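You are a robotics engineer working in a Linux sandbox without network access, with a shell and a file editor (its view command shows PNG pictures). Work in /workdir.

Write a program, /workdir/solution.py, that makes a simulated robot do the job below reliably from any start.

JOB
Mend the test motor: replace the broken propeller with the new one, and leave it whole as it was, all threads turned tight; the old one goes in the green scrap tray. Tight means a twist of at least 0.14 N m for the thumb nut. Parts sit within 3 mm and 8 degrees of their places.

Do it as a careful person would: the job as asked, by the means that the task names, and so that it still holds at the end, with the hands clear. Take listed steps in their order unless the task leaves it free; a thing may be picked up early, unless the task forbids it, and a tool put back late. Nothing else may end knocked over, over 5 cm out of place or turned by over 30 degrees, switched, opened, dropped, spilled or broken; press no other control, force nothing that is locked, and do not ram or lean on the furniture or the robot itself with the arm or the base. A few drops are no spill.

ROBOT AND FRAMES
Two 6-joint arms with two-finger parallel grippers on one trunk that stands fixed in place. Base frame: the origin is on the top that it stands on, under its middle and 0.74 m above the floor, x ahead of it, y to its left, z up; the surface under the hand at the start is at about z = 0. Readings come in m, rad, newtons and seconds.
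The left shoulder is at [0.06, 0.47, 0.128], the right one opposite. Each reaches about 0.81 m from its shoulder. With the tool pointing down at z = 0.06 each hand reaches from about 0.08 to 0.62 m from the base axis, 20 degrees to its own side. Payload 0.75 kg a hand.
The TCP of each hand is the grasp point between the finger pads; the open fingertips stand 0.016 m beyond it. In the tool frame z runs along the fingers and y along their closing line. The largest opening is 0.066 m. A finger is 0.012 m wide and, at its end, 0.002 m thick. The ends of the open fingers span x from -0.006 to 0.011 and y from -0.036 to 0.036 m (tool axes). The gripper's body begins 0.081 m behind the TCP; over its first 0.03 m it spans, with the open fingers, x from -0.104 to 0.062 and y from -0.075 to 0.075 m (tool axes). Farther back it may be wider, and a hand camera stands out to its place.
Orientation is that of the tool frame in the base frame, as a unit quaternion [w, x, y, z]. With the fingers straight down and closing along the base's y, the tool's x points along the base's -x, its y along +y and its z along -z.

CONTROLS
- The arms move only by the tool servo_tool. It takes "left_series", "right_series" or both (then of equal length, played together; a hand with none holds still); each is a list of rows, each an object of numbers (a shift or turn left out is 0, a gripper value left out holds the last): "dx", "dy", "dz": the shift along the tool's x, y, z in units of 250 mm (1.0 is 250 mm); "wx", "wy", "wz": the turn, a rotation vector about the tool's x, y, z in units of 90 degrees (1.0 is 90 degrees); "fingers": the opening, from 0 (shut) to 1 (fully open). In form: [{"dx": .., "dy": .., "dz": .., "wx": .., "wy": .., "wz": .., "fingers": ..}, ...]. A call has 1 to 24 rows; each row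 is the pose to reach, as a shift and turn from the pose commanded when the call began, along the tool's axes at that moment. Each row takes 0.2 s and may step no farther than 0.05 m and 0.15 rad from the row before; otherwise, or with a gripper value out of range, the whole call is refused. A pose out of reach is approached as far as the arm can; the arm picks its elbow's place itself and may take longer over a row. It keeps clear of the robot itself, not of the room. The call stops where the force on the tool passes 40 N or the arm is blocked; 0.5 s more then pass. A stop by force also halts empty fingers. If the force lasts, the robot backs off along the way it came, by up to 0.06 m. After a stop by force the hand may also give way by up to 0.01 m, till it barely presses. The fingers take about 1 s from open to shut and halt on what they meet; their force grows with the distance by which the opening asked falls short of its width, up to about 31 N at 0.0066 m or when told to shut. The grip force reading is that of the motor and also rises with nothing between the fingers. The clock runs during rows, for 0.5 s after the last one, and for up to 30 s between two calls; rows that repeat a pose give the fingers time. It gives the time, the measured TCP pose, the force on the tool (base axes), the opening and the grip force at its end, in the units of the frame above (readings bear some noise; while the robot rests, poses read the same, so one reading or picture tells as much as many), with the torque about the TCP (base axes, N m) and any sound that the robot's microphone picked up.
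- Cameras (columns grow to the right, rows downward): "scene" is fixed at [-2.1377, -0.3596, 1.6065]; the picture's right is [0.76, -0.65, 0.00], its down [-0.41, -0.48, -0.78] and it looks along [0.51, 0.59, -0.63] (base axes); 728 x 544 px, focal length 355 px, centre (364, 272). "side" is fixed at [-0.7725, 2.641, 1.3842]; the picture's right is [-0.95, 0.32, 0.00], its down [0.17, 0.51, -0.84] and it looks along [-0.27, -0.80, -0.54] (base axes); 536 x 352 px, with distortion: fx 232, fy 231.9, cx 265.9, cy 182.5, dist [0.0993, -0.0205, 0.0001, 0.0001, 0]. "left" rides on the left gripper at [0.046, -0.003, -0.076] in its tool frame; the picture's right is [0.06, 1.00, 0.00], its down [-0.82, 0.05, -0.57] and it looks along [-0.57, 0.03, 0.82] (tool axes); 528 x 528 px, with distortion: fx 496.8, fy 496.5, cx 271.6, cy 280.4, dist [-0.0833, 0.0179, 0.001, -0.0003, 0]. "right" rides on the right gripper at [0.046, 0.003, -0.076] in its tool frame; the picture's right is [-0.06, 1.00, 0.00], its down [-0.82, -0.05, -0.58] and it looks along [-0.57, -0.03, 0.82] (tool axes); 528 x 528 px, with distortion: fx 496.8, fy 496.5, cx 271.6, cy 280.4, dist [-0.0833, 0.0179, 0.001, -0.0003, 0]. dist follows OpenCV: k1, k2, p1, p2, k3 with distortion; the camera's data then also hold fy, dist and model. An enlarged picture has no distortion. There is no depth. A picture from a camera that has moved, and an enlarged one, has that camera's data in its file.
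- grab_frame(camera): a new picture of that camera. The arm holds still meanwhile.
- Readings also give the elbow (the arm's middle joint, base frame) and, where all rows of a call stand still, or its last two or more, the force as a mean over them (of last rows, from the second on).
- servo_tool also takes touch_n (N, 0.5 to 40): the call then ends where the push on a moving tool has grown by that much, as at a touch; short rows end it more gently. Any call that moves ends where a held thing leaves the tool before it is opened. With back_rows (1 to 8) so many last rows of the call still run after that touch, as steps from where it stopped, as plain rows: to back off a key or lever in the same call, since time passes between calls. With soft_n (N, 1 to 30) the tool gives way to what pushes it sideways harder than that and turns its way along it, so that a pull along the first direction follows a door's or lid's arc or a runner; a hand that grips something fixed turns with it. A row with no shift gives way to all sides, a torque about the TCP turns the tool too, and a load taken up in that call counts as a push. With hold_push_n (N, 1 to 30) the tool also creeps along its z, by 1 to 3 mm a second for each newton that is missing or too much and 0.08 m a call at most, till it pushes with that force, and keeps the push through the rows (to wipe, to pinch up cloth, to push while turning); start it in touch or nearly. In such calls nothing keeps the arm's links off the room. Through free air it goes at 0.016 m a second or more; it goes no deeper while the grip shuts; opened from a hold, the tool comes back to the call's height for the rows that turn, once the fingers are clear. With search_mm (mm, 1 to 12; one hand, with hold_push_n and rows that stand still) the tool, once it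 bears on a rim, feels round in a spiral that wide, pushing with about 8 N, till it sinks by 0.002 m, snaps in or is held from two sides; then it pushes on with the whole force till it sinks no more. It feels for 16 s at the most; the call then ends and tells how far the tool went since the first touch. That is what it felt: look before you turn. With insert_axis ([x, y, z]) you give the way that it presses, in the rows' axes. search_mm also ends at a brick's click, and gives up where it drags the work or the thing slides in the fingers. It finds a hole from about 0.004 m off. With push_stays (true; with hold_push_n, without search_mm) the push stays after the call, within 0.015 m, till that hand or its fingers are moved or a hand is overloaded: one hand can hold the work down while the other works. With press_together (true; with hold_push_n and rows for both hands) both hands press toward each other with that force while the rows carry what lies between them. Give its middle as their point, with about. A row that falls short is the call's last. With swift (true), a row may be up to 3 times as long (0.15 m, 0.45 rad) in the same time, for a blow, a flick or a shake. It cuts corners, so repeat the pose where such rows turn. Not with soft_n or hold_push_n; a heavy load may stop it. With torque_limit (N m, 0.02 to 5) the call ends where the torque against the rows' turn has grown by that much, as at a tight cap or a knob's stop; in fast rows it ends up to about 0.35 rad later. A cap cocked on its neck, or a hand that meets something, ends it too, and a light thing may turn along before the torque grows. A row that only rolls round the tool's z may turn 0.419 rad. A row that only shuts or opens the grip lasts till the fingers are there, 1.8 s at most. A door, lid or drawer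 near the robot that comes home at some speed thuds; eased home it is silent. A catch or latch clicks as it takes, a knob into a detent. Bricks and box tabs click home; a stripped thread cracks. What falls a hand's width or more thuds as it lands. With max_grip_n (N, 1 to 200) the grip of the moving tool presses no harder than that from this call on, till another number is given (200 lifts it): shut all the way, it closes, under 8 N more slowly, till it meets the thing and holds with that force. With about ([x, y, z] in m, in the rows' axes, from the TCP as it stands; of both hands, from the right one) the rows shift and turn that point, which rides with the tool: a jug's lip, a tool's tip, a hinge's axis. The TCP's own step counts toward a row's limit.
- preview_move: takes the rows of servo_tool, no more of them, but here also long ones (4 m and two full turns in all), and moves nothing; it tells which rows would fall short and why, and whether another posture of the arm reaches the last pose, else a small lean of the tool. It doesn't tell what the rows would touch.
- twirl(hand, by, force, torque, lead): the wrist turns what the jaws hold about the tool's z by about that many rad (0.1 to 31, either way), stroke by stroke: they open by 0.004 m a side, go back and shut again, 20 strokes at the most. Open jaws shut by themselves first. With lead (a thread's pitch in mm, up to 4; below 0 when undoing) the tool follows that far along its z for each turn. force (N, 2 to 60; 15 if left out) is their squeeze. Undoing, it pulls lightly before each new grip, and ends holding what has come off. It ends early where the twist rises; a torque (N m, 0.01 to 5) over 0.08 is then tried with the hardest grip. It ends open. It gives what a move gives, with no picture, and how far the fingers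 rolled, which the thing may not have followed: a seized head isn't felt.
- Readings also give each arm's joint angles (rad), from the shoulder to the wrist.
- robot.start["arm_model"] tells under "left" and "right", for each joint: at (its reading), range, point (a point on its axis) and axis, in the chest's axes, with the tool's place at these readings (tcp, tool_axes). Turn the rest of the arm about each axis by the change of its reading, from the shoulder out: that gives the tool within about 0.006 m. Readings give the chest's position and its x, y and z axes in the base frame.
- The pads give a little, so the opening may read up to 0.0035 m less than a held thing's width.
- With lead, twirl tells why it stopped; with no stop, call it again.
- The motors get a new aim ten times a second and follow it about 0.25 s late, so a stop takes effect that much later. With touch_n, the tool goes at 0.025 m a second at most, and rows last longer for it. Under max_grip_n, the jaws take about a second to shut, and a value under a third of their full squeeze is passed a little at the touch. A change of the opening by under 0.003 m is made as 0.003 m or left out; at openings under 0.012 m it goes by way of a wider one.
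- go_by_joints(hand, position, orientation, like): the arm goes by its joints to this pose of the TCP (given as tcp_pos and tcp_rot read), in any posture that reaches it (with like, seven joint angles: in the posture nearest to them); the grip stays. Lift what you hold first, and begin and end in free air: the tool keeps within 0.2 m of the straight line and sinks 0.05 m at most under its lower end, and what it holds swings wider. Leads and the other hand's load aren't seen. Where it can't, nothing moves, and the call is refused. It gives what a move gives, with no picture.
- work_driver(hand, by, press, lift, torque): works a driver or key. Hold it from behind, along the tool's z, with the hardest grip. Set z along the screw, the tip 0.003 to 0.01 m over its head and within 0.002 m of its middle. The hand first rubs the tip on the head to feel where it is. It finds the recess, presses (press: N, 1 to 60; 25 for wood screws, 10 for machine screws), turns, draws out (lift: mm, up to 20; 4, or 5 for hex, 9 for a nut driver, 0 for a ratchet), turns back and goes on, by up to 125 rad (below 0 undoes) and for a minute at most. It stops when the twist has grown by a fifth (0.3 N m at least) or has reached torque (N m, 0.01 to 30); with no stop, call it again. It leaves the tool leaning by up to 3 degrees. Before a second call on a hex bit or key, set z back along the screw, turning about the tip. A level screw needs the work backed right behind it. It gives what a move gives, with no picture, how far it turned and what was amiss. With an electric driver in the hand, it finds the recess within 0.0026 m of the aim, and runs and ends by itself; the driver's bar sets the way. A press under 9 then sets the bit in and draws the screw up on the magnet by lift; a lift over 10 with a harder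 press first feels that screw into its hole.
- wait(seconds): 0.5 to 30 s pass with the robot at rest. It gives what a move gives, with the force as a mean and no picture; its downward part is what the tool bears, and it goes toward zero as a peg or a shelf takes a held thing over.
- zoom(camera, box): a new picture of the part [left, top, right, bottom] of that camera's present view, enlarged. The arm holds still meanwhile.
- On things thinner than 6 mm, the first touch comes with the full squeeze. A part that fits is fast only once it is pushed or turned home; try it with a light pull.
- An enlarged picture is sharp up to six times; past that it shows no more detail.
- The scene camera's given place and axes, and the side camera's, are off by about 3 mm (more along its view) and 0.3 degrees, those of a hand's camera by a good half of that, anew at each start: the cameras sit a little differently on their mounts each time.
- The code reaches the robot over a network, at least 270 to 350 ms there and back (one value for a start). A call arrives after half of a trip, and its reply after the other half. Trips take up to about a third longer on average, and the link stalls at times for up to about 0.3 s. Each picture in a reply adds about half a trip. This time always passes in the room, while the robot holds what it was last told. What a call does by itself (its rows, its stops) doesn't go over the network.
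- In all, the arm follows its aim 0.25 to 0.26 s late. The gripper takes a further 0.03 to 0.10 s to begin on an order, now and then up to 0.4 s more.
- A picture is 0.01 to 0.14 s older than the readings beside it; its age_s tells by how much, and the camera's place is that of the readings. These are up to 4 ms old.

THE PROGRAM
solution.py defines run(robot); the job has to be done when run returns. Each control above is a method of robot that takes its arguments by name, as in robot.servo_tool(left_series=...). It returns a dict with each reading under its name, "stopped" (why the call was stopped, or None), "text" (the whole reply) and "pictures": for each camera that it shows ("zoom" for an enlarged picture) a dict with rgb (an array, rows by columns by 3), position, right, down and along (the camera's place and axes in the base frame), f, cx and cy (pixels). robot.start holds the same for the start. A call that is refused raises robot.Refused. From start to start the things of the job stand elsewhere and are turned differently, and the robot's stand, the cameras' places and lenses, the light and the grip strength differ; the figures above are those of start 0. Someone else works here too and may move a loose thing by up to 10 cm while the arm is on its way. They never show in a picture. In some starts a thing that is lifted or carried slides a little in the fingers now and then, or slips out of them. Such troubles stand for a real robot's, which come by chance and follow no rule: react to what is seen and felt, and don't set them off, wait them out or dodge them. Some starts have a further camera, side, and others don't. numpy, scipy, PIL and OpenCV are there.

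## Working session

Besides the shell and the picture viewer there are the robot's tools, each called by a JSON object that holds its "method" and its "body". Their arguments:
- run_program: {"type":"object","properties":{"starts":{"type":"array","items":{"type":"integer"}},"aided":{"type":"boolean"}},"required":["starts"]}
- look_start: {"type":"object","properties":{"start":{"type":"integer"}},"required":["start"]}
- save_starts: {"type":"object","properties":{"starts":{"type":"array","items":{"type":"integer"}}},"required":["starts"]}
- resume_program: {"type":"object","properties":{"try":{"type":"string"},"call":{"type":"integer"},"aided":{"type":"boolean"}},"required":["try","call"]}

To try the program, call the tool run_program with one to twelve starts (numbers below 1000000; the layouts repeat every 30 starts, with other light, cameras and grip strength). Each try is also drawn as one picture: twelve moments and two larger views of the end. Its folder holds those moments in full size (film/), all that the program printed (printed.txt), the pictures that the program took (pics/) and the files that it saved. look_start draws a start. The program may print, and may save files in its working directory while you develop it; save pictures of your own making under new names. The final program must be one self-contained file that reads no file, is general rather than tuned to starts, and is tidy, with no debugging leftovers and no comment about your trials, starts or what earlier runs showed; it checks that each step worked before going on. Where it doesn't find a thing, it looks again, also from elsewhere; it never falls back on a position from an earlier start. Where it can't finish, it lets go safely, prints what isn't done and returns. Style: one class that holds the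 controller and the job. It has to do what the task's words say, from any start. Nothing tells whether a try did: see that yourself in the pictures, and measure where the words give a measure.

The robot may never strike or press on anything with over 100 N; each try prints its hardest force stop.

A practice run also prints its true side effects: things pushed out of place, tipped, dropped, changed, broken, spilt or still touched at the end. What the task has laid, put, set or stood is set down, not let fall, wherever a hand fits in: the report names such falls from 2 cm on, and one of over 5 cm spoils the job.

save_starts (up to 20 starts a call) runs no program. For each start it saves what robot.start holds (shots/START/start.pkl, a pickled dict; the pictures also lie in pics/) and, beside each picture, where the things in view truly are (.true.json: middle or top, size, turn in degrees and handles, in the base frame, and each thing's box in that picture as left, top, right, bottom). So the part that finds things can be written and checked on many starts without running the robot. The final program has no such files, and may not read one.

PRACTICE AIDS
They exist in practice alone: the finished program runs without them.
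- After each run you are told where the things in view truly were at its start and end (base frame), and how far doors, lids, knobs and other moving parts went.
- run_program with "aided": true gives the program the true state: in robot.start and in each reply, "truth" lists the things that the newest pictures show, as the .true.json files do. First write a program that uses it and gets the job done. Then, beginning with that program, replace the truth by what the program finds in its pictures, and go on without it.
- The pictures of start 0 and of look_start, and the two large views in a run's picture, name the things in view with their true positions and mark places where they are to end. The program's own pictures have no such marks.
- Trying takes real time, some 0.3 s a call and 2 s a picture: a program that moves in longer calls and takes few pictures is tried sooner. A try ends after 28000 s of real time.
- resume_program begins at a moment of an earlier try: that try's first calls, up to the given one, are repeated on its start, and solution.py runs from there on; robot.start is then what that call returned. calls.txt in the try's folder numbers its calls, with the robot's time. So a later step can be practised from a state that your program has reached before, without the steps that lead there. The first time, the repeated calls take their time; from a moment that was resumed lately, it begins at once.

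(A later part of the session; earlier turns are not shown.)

```bash
cd /workdir && ls && cat mk.sh && cat src/00_head.py && cat src/10_arm.py
```

```text
ba0.py
ba1.py
ba2.py
ba3.py
e1.py
e2.py
e3.py
kin.py
lib0.py
mk.sh
mont.py
pics
plot.py
runs
shots
showlog.py
solution.py
src
start0
tab.py
v
vis.py
x1.py
#!/bin/bash
cat src/[0-7]*.py src/90_dev.py "$@" > solution.py
"""Replace the broken propeller of the test motor.

The stack on the shaft is, from below: drive plate, propeller, washer, thumb
nut, spinner cone. The right hand takes it apart and builds it up again; the
left hand carries the old propeller to the scrap tray.

The arms' readings are off by millimetres and degrees, so every fine step is
guided by the hand's camera: an edge model of the test stand gives the hand's
true pose, and edge models of the parts give their places on the bench and in
the fingers. A pose is a pair (position, rotation matrix). Positions are in the
base frame, anchored at the stand.
"""
import cv2
import numpy as np
from scipy.spatial.transform import Rotation

UP = np.array([0.0, 0.0, 1.0])
DOWN = np.diag([-1.0, 1.0, -1.0])           # fingers down, closing along y
JOINTS = [0, 1, 3, 4, 5, 6]                 # the six live joints of the readings
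PLAY = np.array([6, 14, 9, 3.5, 3.5, 5.5]) * 1e-3   # rad a joint trails by friction
FULL_GAP = 0.066
TIP = 0.016                                 # fingertips beyond the TCP

# The camera on the right hand (the left one is its mirror image) and the
# outline of the open fingers, in the tool frame.
CAMERA_AT = np.array([0.0464, 0.0028, -0.0755])
CAMERA_AXES = np.array([[-0.0598, 0.9982, 0.0], [-0.8167, -0.0489, -0.575], [-0.5739, -0.0344, 0.8182]])
FINGER_LINES = np.array([
    [8.5, -32.8, 16, -2.0, -32.8, 16], [-1.4, -33, 16, -7.7, -33, -20], [8.65, -35, 16, 11.1, -50, -4],
    [8.5, 32.5, 16, -2.0, 32.5, 16], [-2.1, 33, 16, -7.8, 33, -20], [8.65, 35, 16, 10.95, 50, -4],
]).reshape(6, 2, 3) * 1e-3

# The stand, about the foot of its shaft: (half x, half y, bottom, top, bevel).
BASE = (0.0552, 0.0703, 0.0017, 0.018, 0.0025)
FLANGE = (0.028, 0.028, 0.0603, 0.0639, 0.0008)
BELL_R, BELL_LOW, BELL_HIGH = 0.021, 0.0722, 0.096
PLATE_R, PLATE_LOW, PLATE_HIGH = 0.0211, 0.108, 0.113
SHAFT_R, SHAFT_TOP = 0.004, 0.157
CONE_SEAT = 0.129
CONE_Z = np.array([0, 6, 11, 17, 23, 29, 35, 40, 45, 48, 51]) * 1e-3
CONE_R = np.array([21, 21.05, 21, 20.7, 19.9, 18.2, 15.8, 13.3, 10, 7.3, 3.8]) * 1e-3

GREY, ORANGE, RED, BLUE, YELLOW = range(5)  # channels in which edges are sought


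class Trouble(Exception):
    """A step did not work and cannot be put right."""


def turn(vector):
    return Rotation.from_rotvec(vector).as_matrix()


def turn_of(matrix):
    return Rotation.from_matrix(matrix).as_rotvec()


def unit(v):
    return v / (np.linalg.norm(v, axis=-1, keepdims=True) + 1e-12)


def square_up(matrix):
    u, _, vt = np.linalg.svd(np.asarray(matrix, float))
    return u @ vt


def upright(yaw):
    """Fingers straight down, turned by yaw about the vertical."""
    return turn(UP * yaw) @ DOWN


def chain(a, b):
    return a[0] + a[1] @ b[0], a[1] @ b[1]


def invert(a):
    return -a[1].T @ a[0], a[1].T


def nudge(pose, step, pivot):
    """The pose shifted by step[:3] and turned by step[3:] about the pivot."""
    r = turn(step[3:])
    return r @ (pose[0] - pivot) + pivot + step[:3], r @ pose[1]


def gap_between(a, b):
    """The shift and turn that lead from pose a to pose b."""
    return np.r_[b[0] - a[0], turn_of(b[1] @ a[1].T)]


def ring(radius, z, n=24):
    a = np.arange(n) * 2 * np.pi / n
    return np.c_[radius * np.cos(a), radius * np.sin(a), np.full(n, z)]


def corners(hx, hy, low, high):
    return np.array([[a * hx, b * hy, z] for a in (-1, 1) for b in (-1, 1) for z in (low, high)])


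class MotorRepair:
    """The controller of both arms and the job itself."""

    def __init__(self, robot):
        self.robot = robot
        self.now = dict(robot.start)
        self.chest = np.array(self.now["chest position"], float)
        self.model = self.now["arm_model"]
        self.play, self.given_mount, self.mount = {}, {}, {}
        self.error, self.doubt, self.rest = {}, {}, {}
        for hand, side in (("right", 1), ("left", -1)):
            self.play[hand] = np.zeros(6)
            self.given_mount[hand] = chain(invert(self.read_pose(hand)),
                                           self.camera_pose(self.now["pictures"][hand]))
            axes = CAMERA_AXES * np.outer([side, 1, 1], [1, side, 1])
            self.mount[hand] = (CAMERA_AT * [1, side, 1], square_up(axes.T))
            # The error of the readings: six joint offsets and a shift, and what these leave over.
            self.error[hand] = np.zeros(9)
            self.doubt[hand] = np.diag([0.01, 0.01, 0.012, 0.04, 0.04, 0.04, 0.004, 0.004, 0.004]) ** 2
            self.rest[hand] = np.zeros(6)
        self.stand = None
        self.on_shaft = ["old", "washer", "nut", "cone"]
        self.held = {"right": None, "left": None}

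    # ------------------------------------------------------------------ kinematics

    def forward(self, hand, q):
        """The TCP's pose at these joint angles, and its Jacobian."""
        m = self.model[hand]
        rot, shift, axes, points = np.eye(3), self.chest, [], []
        for angle, j in zip(q, JOINTS):
            axis, point = unit(np.array(m["axis"][j])), np.array(m["point"][j])
            axes.append(rot @ axis)
            points.append(rot @ point + shift)
            step = cv2.Rodrigues(axis * (angle - m["at"][j]))[0]
            shift, rot = shift + rot @ (point - step @ point), rot @ step
        tcp = rot @ m["tcp"] + shift
        jacobian = np.vstack([np.cross(axes, tcp - np.array(points)).T, np.array(axes).T])
        return (tcp, rot @ square_up(np.array(m["tool_axes"]).T)), jacobian

    def inverse(self, hand, pose, q):
        """The joint angles near q that give the pose, and whether they are well within reach."""
        weight = np.array([1, 1, 1, 0.2, 0.2, 0.2])
        limits = np.array(self.model[hand]["range"])[JOINTS] + [0.03, -0.03]
        limits[2, 0] = 0.2
        for _ in range(30):
            reached, jacobian = self.forward(hand, q)
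            miss = gap_between(reached, pose) * weight
            if np.linalg.norm(miss) < 2e-5:
                return q, True
            jacobian = jacobian * weight[:, None]
            step = np.linalg.solve(jacobian.T @ jacobian + 1e-6 * np.eye(6), jacobian.T @ miss)
            q = np.clip(q + step / max(1, np.abs(step).max() / 0.3), *limits.T)
        return q, False

    def read_joints(self, hand):
        return np.array(self.now[hand + "_joint angles"], float)[JOINTS]

    def read_pose(self, hand):
        """The pose as read; the joints give its turn more finely than the quaternion does."""
        return np.array(self.now[hand + "_tcp_pos"], float), self.forward(hand, self.read_joints(hand))[0][1]

    def joints(self, hand):
        return self.inverse(hand, self.read_pose(hand), self.read_joints(hand))[0]

    def gap(self, hand):
        return self.now[hand + "_finger_gap"]

    def error_basis(self, hand, q):
        return np.c_[self.forward(hand, q)[1], np.eye(6)[:, :3]]

    def corrected(self, hand, pose, q):
        """Where the hand truly is when it reads this pose."""
        return nudge(pose, self.error_basis(hand, q) @ self.error[hand] + self.rest[hand], pose[0])

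    def pose(self, hand):
        return self.corrected(hand, self.read_pose(hand), self.read_joints(hand))

    def learn_error(self, hand, read, true):
        """Take in one measurement of the true pose (a Kalman step)."""
        basis, seen = self.error_basis(hand, self.read_joints(hand)), gap_between(read, true)
        noise = np.diag([0.0015] * 3 + [0.006] * 3) ** 2
        doubt = self.doubt[hand]
        gain = doubt @ basis.T @ np.linalg.inv(basis @ doubt @ basis.T + noise)
        self.error[hand] = self.error[hand] + gain @ (seen - basis @ self.error[hand])
        self.doubt[hand] = doubt - gain @ basis @ doubt + np.diag([0.001] * 6 + [0.0005] * 3) ** 2
        self.rest[hand] = seen - basis @ self.error[hand]

    def joints_for(self, hand, pose, q):
        """The joint readings at which the hand truly has this pose, and whether it is within reach."""
        for _ in range(2):
            error = self.error_basis(hand, q) @ self.error[hand] + self.rest[hand]
            q, fine = self.inverse(hand, nudge(pose, -error, pose[0]), q)
        return q, fine

    def reaches(self, hand, pose):
        return self.joints_for(hand, pose, self.read_joints(hand))[1]

    # ---------------------------------------------------------------------- motion

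    def call(self, name, **arguments):
        reply = getattr(self.robot, name)(**arguments)
        self.now.update(reply)
        return reply

    @staticmethod
    def row(pose):
        shift, spin = pose[0] / 0.25, turn_of(pose[1]) / (np.pi / 2)
        return dict(zip(("dx", "dy", "dz", "wx", "wy", "wz"), map(float, np.r_[shift, spin])))

    def follow(self, hand, path, gap=None, lead=0.85, **options):
        """Run through joint angles, leading each joint by the play that its friction takes up."""
        q, play = self.joints(hand), self.play[hand]
        start, begin, rows = q, invert(self.forward(hand, q + play)[0]), []
        for goal in path:
            step = goal - q
            wanted = np.sign(step) * np.maximum(PLAY * lead, play * np.sign(step))
            play = play + (wanted - play) * np.clip(np.abs(step) / (0.15 * PLAY) - 0.4, 0, 1)
            q = goal
            rows.append(self.row(chain(begin, self.forward(hand, q + play)[0])))
        if gap is not None:
            rows = [dict(row, fingers=float(np.clip(gap / FULL_GAP, 0, 1))) for row in rows]
        reply = self.call("servo_tool", **{hand + "_series": rows}, **options)
        reached = self.joints(hand)
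        if reply["stopped"]:
            self.play[hand] = np.zeros(6)
        else:
            limit = np.where(np.abs(reached - start) > PLAY, 1.0, 1.8) * PLAY
            self.play[hand] = np.clip(q + play - reached, -limit, limit)
        return reply["stopped"]

    def line(self, hand, poses, speed):
        """Joint angles, one set a row, along straight lines through the true poses."""
        q, here, path = self.joints(hand), self.pose(hand), []
        for there in poses:
            step = gap_between(here, there)
            count = int(max(np.linalg.norm(step[:3]) / (0.2 * speed), np.linalg.norm(step[3:]) / 0.12)) + 1
            for k in range(1, count + 1):
                q, fine = self.joints_for(hand, nudge(here, step * k / count, here[0]), q)
                path.append(q)
            if not fine:
                raise Trouble(f"the {hand} hand cannot reach {np.round(there[0], 3)}")
            here = there
        return path

    def move(self, hand, *poses, speed=0.14, gap=None):
        """Go through free air."""
        path = self.line(hand, poses, speed)
        for first in range(0, len(path), 24):
            if self.follow(hand, path[first:first + 24], gap):
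                raise Trouble(f"the {hand} hand met something on its way")

    def settle(self, hand, pose, within=0.0006, tries=6):
        """Work the hand up to a pose close by, till it is that near to it sideways."""
        for _ in range(tries):
            miss = gap_between(self.pose(hand), pose)
            if np.hypot(*miss[:2]) < within and abs(miss[2]) < 2 * within and np.abs(miss[3:]).max() < 0.012:
                return True
            path = self.line(hand, [pose], 0.05)
            self.follow(hand, path + path[-1:])
        return False

    def shift(self, hand, steps, **options):
        """Rows along the base's axes from the pose commanded last, for moves in touch."""
        axes = self.pose(hand)[1]
        rows = [self.row((axes.T @ step, np.eye(3))) for step in steps]
        before = self.joints(hand)
        reply = self.call("servo_tool", **{hand + "_series": rows}, **options)
        moved = self.joints(hand) - before
        self.play[hand] = np.where(np.abs(moved) > 0.5 * PLAY, np.sign(moved) * PLAY, self.play[hand])
        if reply["stopped"]:
            self.play[hand] = np.zeros(6)
        return reply["stopped"]

    def set_gap(self, hand, gap, **options):
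        row = {"fingers": float(np.clip(gap / FULL_GAP, 0, 1))}
        self.call("servo_tool", **{hand + "_series": [row, row]}, **options)
        return self.gap(hand)
```

```bash
cd /workdir && cat src/20_see.py && cat src/90_dev.py && cat x1.py && cat showlog.py
```

```text
    # --------------------------------------------------------------------- cameras

    @staticmethod
    def camera_pose(picture):
        axes = np.array([picture["right"], picture["down"], picture["along"]], float)
        return np.array(picture["position"], float), square_up(axes.T)

    def look(self, hand):
        """A new picture, with the camera's believed pose and the channels that edges are sought in."""
        view = dict(self.robot.grab_frame(camera=hand)["pictures"][hand])
        return self.prepare(view, hand)

    def prepare(self, view, hand):
        rgb = cv2.GaussianBlur(view["rgb"].astype(np.float32), (0, 0), 0.7)
        r, g, b = np.moveaxis(rgb, 2, 0)
        grey = (r + g + b) / 3
        scale = 160 / np.percentile(grey, 85)
        view["channels"] = np.dstack([grey, r - b, r - g, b - r, (r + g) / 2 - b]) * scale
        view["smooth"] = rgb * scale
        view["hand"], view["gap"] = hand, self.gap(hand)
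        view["read"] = chain(self.camera_pose(view), invert(self.given_mount[hand]))
        view["pose"] = chain(self.corrected(hand, view["read"], self.read_joints(hand)), self.mount[hand])
        return view

    @staticmethod
    def project(view, camera, points):
        """Pixels of points that are given in the same frame as the camera's pose."""
        p = (np.asarray(points) - camera[0]) @ camera[1]
        x, y = (p[..., i] / np.maximum(p[..., 2], 1e-3) for i in (0, 1))
        k1, k2, p1, p2, k3 = view.get("dist", np.zeros(5))
        r2 = np.minimum(x * x + y * y, 1.5)
        gain = 1 + r2 * (k1 + r2 * (k2 + r2 * k3))
        x, y = x * gain + 2 * p1 * x * y + p2 * (r2 + 2 * x * x), y * gain + p1 * (r2 + 2 * y * y) + 2 * p2 * x * y
        return np.stack([view["f"] * x + view["cx"], view.get("fy", view["f"]) * y + view["cy"]], -1) - 0.5

    @staticmethod
    def on_level(view, pixels, z):
        """Where the sight lines through these pixels meet the level z."""
        lens = np.array([[view["f"], 0, view["cx"]], [0, view.get("fy", view["f"]), view["cy"]], [0, 0, 1]])
        flat = cv2.undistortPoints(np.reshape(pixels, (-1, 1, 2)) + 0.5, lens,
                                   np.array(view.get("dist", np.zeros(5)), float)).reshape(-1, 2)
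        place, axes = view["pose"]
        rays = np.c_[flat, np.ones(len(flat))] @ axes.T
        return place + rays * ((z - place[2]) / np.minimum(rays[:, 2:], -0.05))

    def paint(self, mask, view, camera, points, value, grow):
        """Fill the outline of a convex body, widened by some pixels."""
        pixels = np.clip(self.project(view, camera, points), -3000, 3000)
        hull = cv2.convexHull(np.round(pixels).astype(np.int32))
        cv2.fillConvexPoly(mask, hull, value)
        cv2.polylines(mask, [hull], True, value, 2 * grow + 1)

    def finger_cover(self, view, grow=5):
        """A mask that is 9 where the fingers are in the picture."""
        mask = np.zeros(view["rgb"].shape[:2], np.uint8)
        outline = np.array([[9, 0, 16], [-2.2, 0, 16], [-13, 0, -55], [9, 2, 16], [14, 50, -38], [-5, 50, -60]]) * 1e-3
        for side in (-1, 1):
            points = (outline + [0, view["gap"] / 2, 0]) * [1, side, 1]
            self.paint(mask, view, self.mount[view["hand"]], points, 9, grow)
        return mask

    # ----------------------------------------------------------------- edge fitting

    @staticmethod
    def edge(points, along, rising, channel, layer):
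        """Rows of an edge model: a point, the edge's way, the way in which the channel rises, and its layer."""
        n = len(points)
        return np.c_[points, np.broadcast_to(along, (n, 3)), np.broadcast_to(rising, (n, 3)),
                     np.full(n, channel), np.broadcast_to(layer, n)]

    def arc(self, eye, radius, z, rising, channel, layer, far=False, share=0.85, count=16):
        """The half of a level circle that faces the eye (or the far half); rising is (outward, upward)."""
        half = np.arccos(min(0.95, radius / np.hypot(*eye[:2])))
        middle, half = np.arctan2(eye[1], eye[0]) + far * np.pi, (np.pi - half if far else half)
        a = middle + np.linspace(-half, half, count) * share
        out = np.c_[np.cos(a), np.sin(a), 0 * a]
        return self.edge(out * radius + UP * z, np.cross(UP, out), out * rising[0] + UP * rising[1], channel, layer)

    def flanks(self, eye, radii, heights, sign, channel, layer, count=20):
        """The outline of a turned body; with sign 1 the channel is higher on the body."""
        z = np.linspace(heights[0], heights[-1], count + 2)[1:-1]
        r, slope = np.interp(z, heights, radii), np.interp(z, heights, np.gradient(radii, heights))
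        cosine = (r + slope * (eye[2] - z)) / np.hypot(*eye[:2])
        rows = []
        for side in (-1, 1):
            a = np.arctan2(eye[1], eye[0]) + side * np.arccos(np.clip(cosine, -1, 1))
            out = np.c_[np.cos(a), np.sin(a), 0 * a]
            points, normal = out * r[:, None] + z[:, None] * UP, out - slope[:, None] * UP
            rows.append(self.edge(points, unit(np.cross(normal, points - eye)), -sign * normal, channel,
                                  np.where(np.abs(cosine) < 0.98, layer, -1)))
        return np.vstack(rows)

    def find_edges(self, view, camera, edges, cover, reach):
        """For each model point: is it in sight, the edge found across it, the way across, and its weight."""
        pixels = self.project(view, camera, edges[:, :3])
        along = unit(self.project(view, camera, edges[:, :3] + 1e-4 * edges[:, 3:6]) - pixels)
        rising = self.project(view, camera, edges[:, :3] + 1e-4 * edges[:, 6:9]) - pixels
        across = along[:, ::-1] * [-1, 1]
        across *= np.where((across * rising).sum(1) < 0, -1, 1)[:, None]
        size = np.array(cover.shape[::-1])
        u, v = np.clip(np.round(pixels).astype(int), 0, size - 1).T
        seen = ((pixels > 4) & (pixels < size - 4)).all(1) & (cover[v, u] <= edges[:, 10])
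        steps, index = np.arange(-reach - 1.5, reach + 1.6, 0.5), np.arange(len(edges))
        profile = np.zeros((len(edges), len(steps)), np.float32)
        for channel in np.unique(edges[:, 9]).astype(int):
            own, image = edges[:, 9] == channel, np.ascontiguousarray(view["channels"][..., channel])
            for aside in (-2, -1, 0, 1, 2):
                at = ((pixels + aside * along)[own, None] + steps[:, None] * across[own, None]).astype(np.float32)
                profile[own] += cv2.remap(image, at[..., 0], at[..., 1], cv2.INTER_LINEAR,
                                          borderMode=cv2.BORDER_REPLICATE) / 5
        slope, steps = profile[:, 2:] - profile[:, :-2], steps[1:-1]
        peak = (slope[:, 1:-1] >= slope[:, :-2]) & (slope[:, 1:-1] > slope[:, 2:])
        best = np.argmax(np.where(peak, slope[:, 1:-1] * np.exp(-0.5 * (steps[1:-1] / reach) ** 2), -1), 1)
        a, b, c = (slope[index, best + i] for i in range(3))
        offset = steps[best + 1] + 0.25 * np.clip((a - c) / np.minimum(a - 2 * b + c, -1e-6), -2, 2)
        weight = np.where(seen & peak[index, best] & (b > 2), np.minimum(b / 10, 1), 0)
        return seen, pixels + offset[:, None] * across, across, weight

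    def fit(self, view, camera, model, pivot, spread, reaches):
        """Fit the camera's pose in a body's frame to the picture.

        model(camera) gives the body's edges and the mask of what covers them; spread is the
        doubt of the first guess, as shifts and turns about the pivot. Returns the pose, the
        number of edge points that agree with it, and the number in sight.
        """
        step, prior = np.zeros(6), np.diag((0.4 / np.asarray(spread)) ** 2)
        for reach in reaches:
            here = nudge(camera, step, pivot)
            edges, cover = model(here)
            seen, found, across, weight = self.find_edges(view, here, edges, cover, reach)

            def misses(trial):
                return ((self.project(view, nudge(camera, trial, pivot), edges[:, :3]) - found) * across).sum(1)

            miss = misses(step)
            jacobian = np.array([(misses(step + d) - miss) / 1e-5 for d in np.eye(6) * 1e-5]).T
            for _ in range(5):
                w = weight / (1 + (miss / max(0.4, reach / 5)) ** 2)
                step = step - np.linalg.solve(jacobian.T @ (w[:, None] * jacobian) + prior,
                                              jacobian.T @ (w * miss) + prior @ step)
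                miss = misses(step)
        view["fit"] = (found - 0 * across, seen, weight, miss, cover, self.project(view, nudge(camera, step, pivot), edges[:, :3]))  # DEV
        return nudge(camera, step, pivot), int(((weight > 0) & (np.abs(miss) < 1.2)).sum()), int(seen.sum())

    def calibrate_mount(self, view):
        """Find how the camera sits on its hand, from the open fingers in its picture."""
        rows = []
        for k, (a, b) in enumerate(FINGER_LINES):
            share = np.linspace(*[(0.15, 0.85, 8), (0.08, 0.8, 14), (0.08, 0.6, 14)][k % 3])[:, None]
            rising = [1, 0, 1] if k % 3 == 2 else [0, -np.sign(a[1]), 0]
            rows.append(self.edge(a + share * (b - a), unit(b - a), rising, GREY, 0))
        hand, model = view["hand"], (np.vstack(rows), np.zeros(view["rgb"].shape[:2], np.uint8))
        mount, good, _ = self.fit(view, self.mount[hand], lambda _: model, self.mount[hand][0],
                                  [0.002, 0.002, 0.003] + [0.003] * 3, (18, 12, 8, 4, 2.5))
        if good >= 58:
            self.mount[hand] = mount
            self.prepare(view, hand)
        return good >= 58

    # ------------------------------------------------------------------- the stand

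    def slab_edges(self, eye, slab, sign, layer, count):
        """The outline of a bevelled slab; a side that is seen at a grazing angle gives no clean edge."""
        rows = []
        for k in range(4):
            out = turn(UP * k * np.pi / 2)[:, 0]
            depth, width, (low, high, bevel) = slab[k % 2], slab[1 - k % 2], slab[2:]
            slant = (eye @ out - depth) / (eye[2] - high)
            centre = np.array([depth - bevel, low + bevel if slant > 0 else high - bevel])
            normal = unit(centre - [eye @ out, eye[2]])[::-1] * [-1, 1]
            rim = centre + bevel * normal
            along = np.cross(UP, out)
            points = rim[0] * out + rim[1] * UP + np.linspace(-1, 1, count)[:, None] * (width - 0.004) * along
            rows.append(self.edge(points, along, sign * (normal[0] * out + normal[1] * UP), GREY,
                                  -1 if slab is BASE and -0.02 < slant < 0.45 else layer))
        return np.vstack(rows)

    def stand_model(self, view, camera):
        eye, cover = camera[0], np.zeros(view["rgb"].shape[:2], np.uint8)
        edges = [self.slab_edges(eye, BASE, 1, 0, 28), self.slab_edges(eye, FLANGE, -1, 1, 14),
                 self.arc(eye, BELL_R, BELL_LOW, (0, -1), ORANGE, 2),
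                 self.arc(eye, BELL_R, BELL_HIGH, (0, 1), ORANGE, 2),
                 self.arc(eye, PLATE_R, PLATE_LOW, (0, -1), ORANGE, 3)]
        bodies = [(corners(0.028, 0.028, 0.06, 0.064), 1), (corners(0.016, 0.016, 0.018, 0.06), 1),
                  (np.vstack([ring(BELL_R, 0.064), ring(BELL_R, BELL_HIGH)]), 2),
                  (corners(0.008, 0.005, 0.06, 0.09) + [0.034, 0, 0], 2),
                  (np.vstack([ring(PLATE_R, PLATE_LOW), ring(PLATE_R, PLATE_HIGH)]), 3),
                  (corners(0.008, 0.008, 0.05, 0.072) - [0.026, 0, 0], 4)]
        if self.on_shaft:
            bodies.append((corners(0.012, 0.115, 0.114, 0.124), 4))
        if "cone" in self.on_shaft:
            edges += [self.arc(eye, CONE_R[0], CONE_SEAT, (0, 1), RED, 5),
                      self.flanks(eye, CONE_R, CONE_Z + CONE_SEAT, 1, RED, 5)]
            bodies.append((np.vstack([ring(r, z + CONE_SEAT) for r, z in zip(CONE_R, CONE_Z)]), 5))
        for points, layer in bodies:
            self.paint(cover, view, camera, points, layer, 3)
        return np.vstack(edges), np.maximum(cover, view["cover"])

    def fit_stand(self, view, camera, spread, reaches):
        view.setdefault("cover", self.finger_cover(view))
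        return self.fit(view, camera, lambda here: self.stand_model(view, here), UP * 0.12,
                        [spread[0]] * 3 + [spread[1]] * 3, reaches)

    def search_stand(self, view, camera):
        """Fit the stand from a rough guess, by trying several leans about the propeller's hub."""
        best = (None, 0, 1)
        for lean in [(0, 0)] + [(a, b) for a in (-0.07, 0, 0.07) for b in (-0.07, 0, 0.07) if a or b]:
            guess = nudge(camera, np.r_[0, 0, 0, lean, 0], UP * 0.15)
            fitted = self.fit_stand(view, guess, (0.02, 0.1), (24, 16, 10, 6, 4, 2.5))
            best = max(best, fitted, key=lambda f: f[1])
            if best[1] > 0.85 * best[2] and best[1] > 120:
                break
        return best

    def accept(self, view, camera):
        """Take the camera's pose, as fitted in the stand's frame, as the truth."""
        hand, view["pose"] = view["hand"], (camera[0] + self.stand, camera[1])
        self.learn_error(hand, view["read"], chain(view["pose"], invert(self.mount[hand])))

    def track(self, view):
        """Correct the hand's pose by the stand in this picture; False if it is not clearly seen."""
        guess = (view["pose"][0] - self.stand, view["pose"][1])
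        camera, good, seen = self.fit_stand(view, guess, (0.003, 0.01), (12, 7, 4, 2.5))
        print('   track', good, seen, np.round(gap_between(guess, camera) * [1e3, 1e3, 1e3, 57.3, 57.3, 57.3], 2))  # DEV
        if good < 40 or good < 0.6 * seen:
            return False
        self.accept(view, camera)
        return True

    @staticmethod
    def blobs(mask, least):
        """The pixels (column, row) of each connected patch of at least that size, the largest first."""
        count, labels, stats, _ = cv2.connectedComponentsWithStats(mask.astype(np.uint8))
        order = [k for k in 1 + np.argsort(-stats[1:, 4]) if stats[k, 4] >= least]
        return [np.argwhere(labels == k)[:, ::-1].astype(float) for k in order]

    def find_stand(self, view):
        """Find the stand by its red cone, and calibrate the hand on it."""
        r, g, b = np.moveaxis(view["smooth"], 2, 0)
        red = cv2.morphologyEx(((r > 2.0 * g) & (r > 1.9 * b) & (r > 45)).astype(np.uint8), cv2.MORPH_CLOSE, np.ones((7, 7)))
        for blob in self.blobs(red, 2000)[:2]:
            foot = self.on_level(view, blob.mean(0), CONE_SEAT + 0.02)[0] * [1, 1, 0]
            camera, good, seen = self.search_stand(view, (view["pose"][0] - foot, view["pose"][1]))
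            print('   find_stand', foot, good, seen)  # DEV
            if good > 110 and good > 0.75 * seen:
                if self.stand is None:
                    self.stand = foot
                self.accept(view, camera)
                return True
        return False



import pickle, time, os
np.set_printoptions(precision=2, suppress=True, linewidth=200)
class Dev(MotorRepair):
    log = []
    def call(self, name, **a):
        r = super().call(name, **a)
        self.ncall = getattr(self, 'ncall', 0) + 1
        h = a.get('hand') or ('left' if 'left_series' in a else 'right')
        p, R = self.pose(h); tail = r['text'].split('[0.0, 0.0, 1.0]]')[-1].strip().replace('\n', ' | ')
        n = len(a.get(h + '_series', [])); o = {k: v for k, v in a.items() if 'series' not in k and k != 'hand'}
        s = self.stand if self.stand is not None else np.zeros(3)
        print(f"#{self.ncall} [{r['clock']:.0f}] {name[:5]} {h[0]}{n} {o or ''} p={np.round((p - s) * 1000, 1)} r={np.round(np.degrees(turn_of(R @ DOWN.T)), 1)} F={r[h + '_contact_force']} Tz={r[h + '_torque'][2]} gap={r[h + '_finger_gap'] * 1000:.1f} gf={r[h + '_grasp_force']} {tail}")
        return r
    def look(self, hand):
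        r = self.robot.grab_frame(camera=hand); self.ncall = getattr(self, 'ncall', 0) + 1
        raw = dict(r['pictures'][hand]); v = self.prepare(dict(raw), hand)
        self.log.append(dict(pic=raw, hand=hand, tag=str(self.ncall), state=pickle.dumps(self.state()), truth=r.get('truth')))
        print(f'#{self.ncall} look {len(self.log) - 1}')
        return v
    def zoom(self, hand, box):
        r = self.robot.zoom(camera=hand, box=box); self.ncall += 1
        self.log.append(dict(pic=dict(r['pictures']['zoom']), hand=hand, tag=str(self.ncall), state=pickle.dumps(self.state()), truth=r.get('truth')))
    def state(self):
        d = {k: v for k, v in self.__dict__.items() if k not in ('robot', 'now')}
        d['now'] = {k: v for k, v in self.now.items() if k not in ('pictures', 'text', 'truth')}
        return d
    def mark(self, name):
        pickle.dump(self.state(), open(f'state_{name}.pkl', 'wb')); print('MARK', name, 'call', self.ncall)
    def truth(self, *names):
        for t in (self.log[-1]['truth'] or []):
            if any(n in t['name'] for n in names): print('   TRUTH', {k: v for k, v in t.items() if k != 'box'})
    @classmethod
    def load(cls, robot, path):
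        s = cls.__new__(cls); s.__dict__.update(pickle.load(open(path, 'rb'))); s.robot = robot
        s.now.update({k: v for k, v in robot.start.items() if k != 'pictures'}); return s
    def save(self):
        pickle.dump(self.log, open('log.pkl', 'wb'))
def run(robot):
    import traceback
    try:
        experiment(robot)
    except Exception:
        print(traceback.format_exc())
    pickle.dump(Dev.log, open('log.pkl', 'wb'))
def experiment(robot):
    j=Dev(robot); h='right'
    j.move(h,(np.array([0.26,-0.14,0.26]),DOWN),(np.array([0.26,-0.09,0.26]),DOWN))
    v=j.look(h); print(j.calibrate_mount(v),j.mount[h][0]*1000); print(j.find_stand(v),j.stand,j.error[h]*1000)
    S=j.stand
    j.move(h,(S+[-0.06,0,0.2],DOWN)); j.track(j.look(h))
    j.move(h,(S+[-0.015,0,0.203],DOWN)); j.track(j.look(h))
    j.move(h,(S+[0,0,0.19],DOWN),(S+[0,0,0.165],DOWN),speed=.06)
    j.settle(h,(S+[0,0,0.165],DOWN)); j.track(j.look(h))
    j.move(h,(S+[0,0,0.147],DOWN),speed=.04); j.settle(h,(S+[0,0,0.147],DOWN)); j.track(j.look(h))
    j.settle(h,(S+[0,0,0.147],DOWN))
    j.mark('a')
    j.set_gap(h,0); j.track(j.look(h))
    for k in range(4):
        j.shift(h,[UP*.002*i for i in range(1,5)]); j.track(j.look(h)); j.truth('cone','nut','washer')
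import sys,pickle,cv2,numpy as np
run=sys.argv[1]; cols=int(sys.argv[2]); sc=float(sys.argv[3]); L=pickle.load(open(run+'/log.pkl','rb'))
idx=[int(a) for a in sys.argv[4:]] or range(len(L))
ims=[]
for i in idx:
    im=cv2.resize(L[i]['pic']['rgb'][:,:,::-1],None,fx=sc,fy=sc,interpolation=cv2.INTER_AREA if sc<1 else cv2.INTER_CUBIC).copy()
    cv2.putText(im,f"{i} {L[i].get('tag','')}",(4,16),0,0.5,(0,255,255),1); ims.append(im)
h,w=ims[0].shape[:2]; rows=(len(ims)+cols-1)//cols
M=np.zeros((rows*h,cols*w,3),np.uint8)
for k,i in enumerate(ims):
    r,c=divmod(k,cols); M[r*h:r*h+i.shape[0],c*w:c*w+i.shape[1]]=i[:h,:w]
cv2.imwrite('v/a.png',M)
```

```bash
cd /workdir && cat runs/006_start0/printed.txt && ls runs/006_start0 && cat runs/006_start0/calls.txt | head -50
```

```text
#1 [2] servo r5  p=[259.2 -90.5 257.8] r=[-0.8 -0.1 -0. ] F=[-2.4, -4.5, -3.4] Tz=0.01 gap=66.0 gf=0.1 
#2 look 0
True [ 47.21   2.95 -77.01]
   find_stand [ 0.38 -0.04  0.  ] 155 156
True [ 0.38 -0.04  0.  ] [-0.94 -7.44 -3.27 25.51  3.92 19.17 -1.28 -2.24  0.88]
#3 [4] servo r4  p=[-56.7  -2.6 195.1] r=[-0.6  0.  -0.5] F=[-5.0, -7.2, -2.5] Tz=-0.07 gap=66.0 gf=0.1 
#4 look 1
   track 174 176 [-0.82 -0.31 -2.51 -0.1  -0.18  0.08]
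#5 [6] servo r2  p=[-11.    1.  201.2] r=[-0.1  0.2 -0.4] F=[-4.7, -6.2, -3.6] Tz=-0.08 gap=66.0 gf=0.1 
#6 look 2
   track 133 135 [ 0.11 -0.32 -0.75 -0.   -0.1  -0.03]
#7 [9] servo r5  p=[  0.1   0.4 155.3] r=[-0.7  0.8  0.1] F=[7.0, 9.8, 1.8] Tz=-0.03 gap=66.0 gf=0.0 
#8 [10] servo r2  p=[  0.5  -0.3 166.6] r=[ 0.6 -0.3  0.1] F=[7.4, 9.0, 2.2] Tz=0.03 gap=66.0 gf=0.0 
#9 [11] servo r2  p=[ -0.4  -1.7 169.5] r=[ 0.1 -0.1  0.1] F=[-5.4, -8.7, -2.6] Tz=0.05 gap=66.0 gf=0.0 
#10 [13] servo r2  p=[ -0.9   0.9 165.8] r=[-0.  -0.   0.2] F=[-5.5, -7.8, -1.7] Tz=0.05 gap=66.0 gf=0.2 
#11 [14] servo r2  p=[ -1.3   0.6 171.3] r=[ 0.3  0.  -0.2] F=[-2.4, -2.4, -2.7] Tz=0.04 gap=66.0 gf=0.0 
#12 [15] servo r2  p=[  1.3   0.9 161.3] r=[ 0.3 -0.2 -0.2] F=[6.6, 9.4, 2.5] Tz=-0.08 gap=66.0 gf=0.0 
#13 [16] servo r2  p=[  0.3  -1.3 164. ] r=[-0.4 -0.1  0.2] F=[-5.8, -7.9, -3.5] Tz=-0.08 gap=66.0 gf=0.0 
#14 look 3
   track 133 137 [-0.67 -0.14 -0.13 -0.03 -0.02  0.16]
#15 [19] servo r3  p=[ -0.1   1.3 145. ] r=[-0.1  0.1 -0.1] F=[7.9, 10.0, 1.2] Tz=0.06 gap=66.0 gf=0.0 
#16 [20] servo r2  p=[ -1.1  -0.2 147.2] r=[ 0.1 -0.  -0.1] F=[6.4, 10.2, 2.4] Tz=-0.06 gap=66.0 gf=0.2 
#17 [21] servo r2  p=[ -0.1   0.3 146. ] r=[-0.4  0.3 -0. ] F=[-5.8, -7.3, -3.3] Tz=-0.08 gap=66.0 gf=0.1 
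#18 look 4
   track 141 149 [-0.12  0.03 -0.26 -0.03 -0.01  0.05]
#19 [23] servo r2  p=[  0.7   1.2 143.2] r=[-0.3  0.1 -0. ] F=[6.2, 8.8, 2.5] Tz=-0.08 gap=66.0 gf=0.1 
#20 [24] servo r2  p=[ -0.1  -0.2 145.6] r=[0.1 0.1 0. ] F=[3.2, 4.8, 0.6] Tz=-0.06 gap=66.0 gf=0.0 
#21 [26] servo r2  p=[  1.    0.9 148.2] r=[0.2 0.  0. ] F=[-6.5, -7.2, -1.3] Tz=0.03 gap=66.0 gf=0.0 
#22 [27] servo r2  p=[  0.8   0.8 144.7] r=[-0.1 -0.4 -0.1] F=[5.4, 6.1, 1.2] Tz=0.1 gap=66.0 gf=0.0 
#23 [28] servo r2  p=[ -1.7   1.1 150.2] r=[ 0.5  0.  -0. ] F=[3.0, 4.8, -0.3] Tz=-0.04 gap=66.0 gf=0.1 
#24 [29] servo r2  p=[ -0.3   0.3 148.7] r=[ 0.1 -0.3  0. ] F=[-5.4, -6.6, -1.4] Tz=-0.08 gap=66.0 gf=0.1 
MARK a call 24
#25 [32] servo r2  p=[ -0.1   0.4 147.6] r=[ 0.  -0.3  0. ] F=[-5.6, -5.0, 0.4] Tz=-0.05 gap=40.8 gf=31.2 
#26 look 5
   track 123 127 [-0.04 -0.08  0.27 -0.03 -0.01 -0.16]
#27 [34] servo r4  p=[  0.5   0.5 155.5] r=[-0.1 -0.2 -0.1] F=[-6.8, -8.5, -2.9] Tz=-0.1 gap=40.8 gf=30.9 heard: pop
#28 look 6
   track 95 127 [-0.11  0.06 -0.08  0.02 -0.14  0.06]
   TRUTH {'name': 'spinner cone', 'centre': [0.391, -0.04, 0.162], 'size': [0.042, 0.042, 0.052], 'yaw': -90.0, 'tilt': 0, 'foot_top_z': [0.137, 0.188]}
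#29 [36] servo r4  p=[  0.7   0.4 163.9] r=[-0.  -0.4  0.1] F=[-4.8, -4.8, -2.0] Tz=-0.08 gap=40.8 gf=31.1 
#30 look 7
   track 76 119 [-0.2   0.38  0.23 -0.03 -0.1  -0.36]
   TRUTH {'name': 'spinner cone', 'centre': [0.391, -0.04, 0.171], 'size': [0.042, 0.042, 0.052], 'yaw': -90.0, 'tilt': 0, 'foot_top_z': [0.145, 0.196]}
#31 [38] servo r4  p=[  0.6  -0.1 172.3] r=[ 0.  -0.5 -0.3] F=[-6.6, -7.9, -3.0] Tz=-0.06 gap=40.8 gf=30.7 
#32 look 8
   track 78 124 [-0.04 -0.15 -0.21  0.02 -0.04  0.02]
   TRUTH {'name': 'prop washer', 'centre': [0.39, -0.04, 0.129], 'size': [0.026, 0.025, 0.007], 'yaw': -90.0, 'tilt': 0, 'foot_top_z': [0.125, 0.132]}
   TRUTH {'name': 'spinner cone', 'centre': [0.391, -0.041, 0.179], 'size': [0.042, 0.042, 0.052], 'yaw': -90.0, 'tilt': 0, 'foot_top_z': [0.153, 0.205]}
#33 [41] servo r4  p=[  0.7   0.1 180.3] r=[-0.1 -0.5 -0.3] F=[-6.4, -7.9, -3.0] Tz=-0.04 gap=40.8 gf=31.4 
#34 look 9
   track 73 121 [ 0.    0.05 -0.03 -0.01 -0.04  0.18]
   TRUTH {'name': 'prop washer', 'centre': [0.39, -0.04, 0.129], 'size': [0.026, 0.025, 0.007], 'yaw': -90.0, 'tilt': 0, 'foot_top_z': [0.125, 0.132]}
   TRUTH {'name': 'thumb nut', 'centre': [0.39, -0.04, 0.138], 'size': [0.027, 0.026, 0.012], 'yaw': -90.0, 'tilt': 0, 'foot_top_z': [0.132, 0.144]}
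   TRUTH {'name': 'spinner cone', 'centre': [0.391, -0.04, 0.187], 'size': [0.042, 0.042, 0.052], 'yaw': -90.0, 'tilt': 0, 'foot_top_z': [0.161, 0.213]}
calls.txt
film
film.png
log.pkl
pics
printed.txt
solution.py
state_a.pkl
1 1.8 s servo_tool
2 2.2 s grab_frame
3 4.4 s servo_tool
4 4.7 s grab_frame
5 6.3 s servo_tool
6 6.7 s grab_frame
7 8.8 s servo_tool
8 10.1 s servo_tool
9 11.4 s servo_tool
10 12.7 s servo_tool
11 14.0 s servo_tool
12 15.2 s servo_tool
13 16.5 s servo_tool
14 16.9 s grab_frame
15 18.6 s servo_tool
16 19.9 s servo_tool
17 21.2 s servo_tool
18 21.5 s grab_frame
19 23.0 s servo_tool
20 24.3 s servo_tool
21 25.6 s servo_tool
22 26.9 s servo_tool
23 28.1 s servo_tool
24 29.4 s servo_tool
25 31.6 s servo_tool
26 31.9 s grab_frame
27 33.8 s servo_tool
28 34.2 s grab_frame
29 36.1 s servo_tool
30 36.5 s grab_frame
31 38.3 s servo_tool
32 38.7 s grab_frame
33 40.7 s servo_tool
34 41.0 s grab_frame
```

```bash
cd /workdir && python3 showlog.py runs/006_start0 3 0.9 0 2 4 5 8 9
```

```text
(no output)
```

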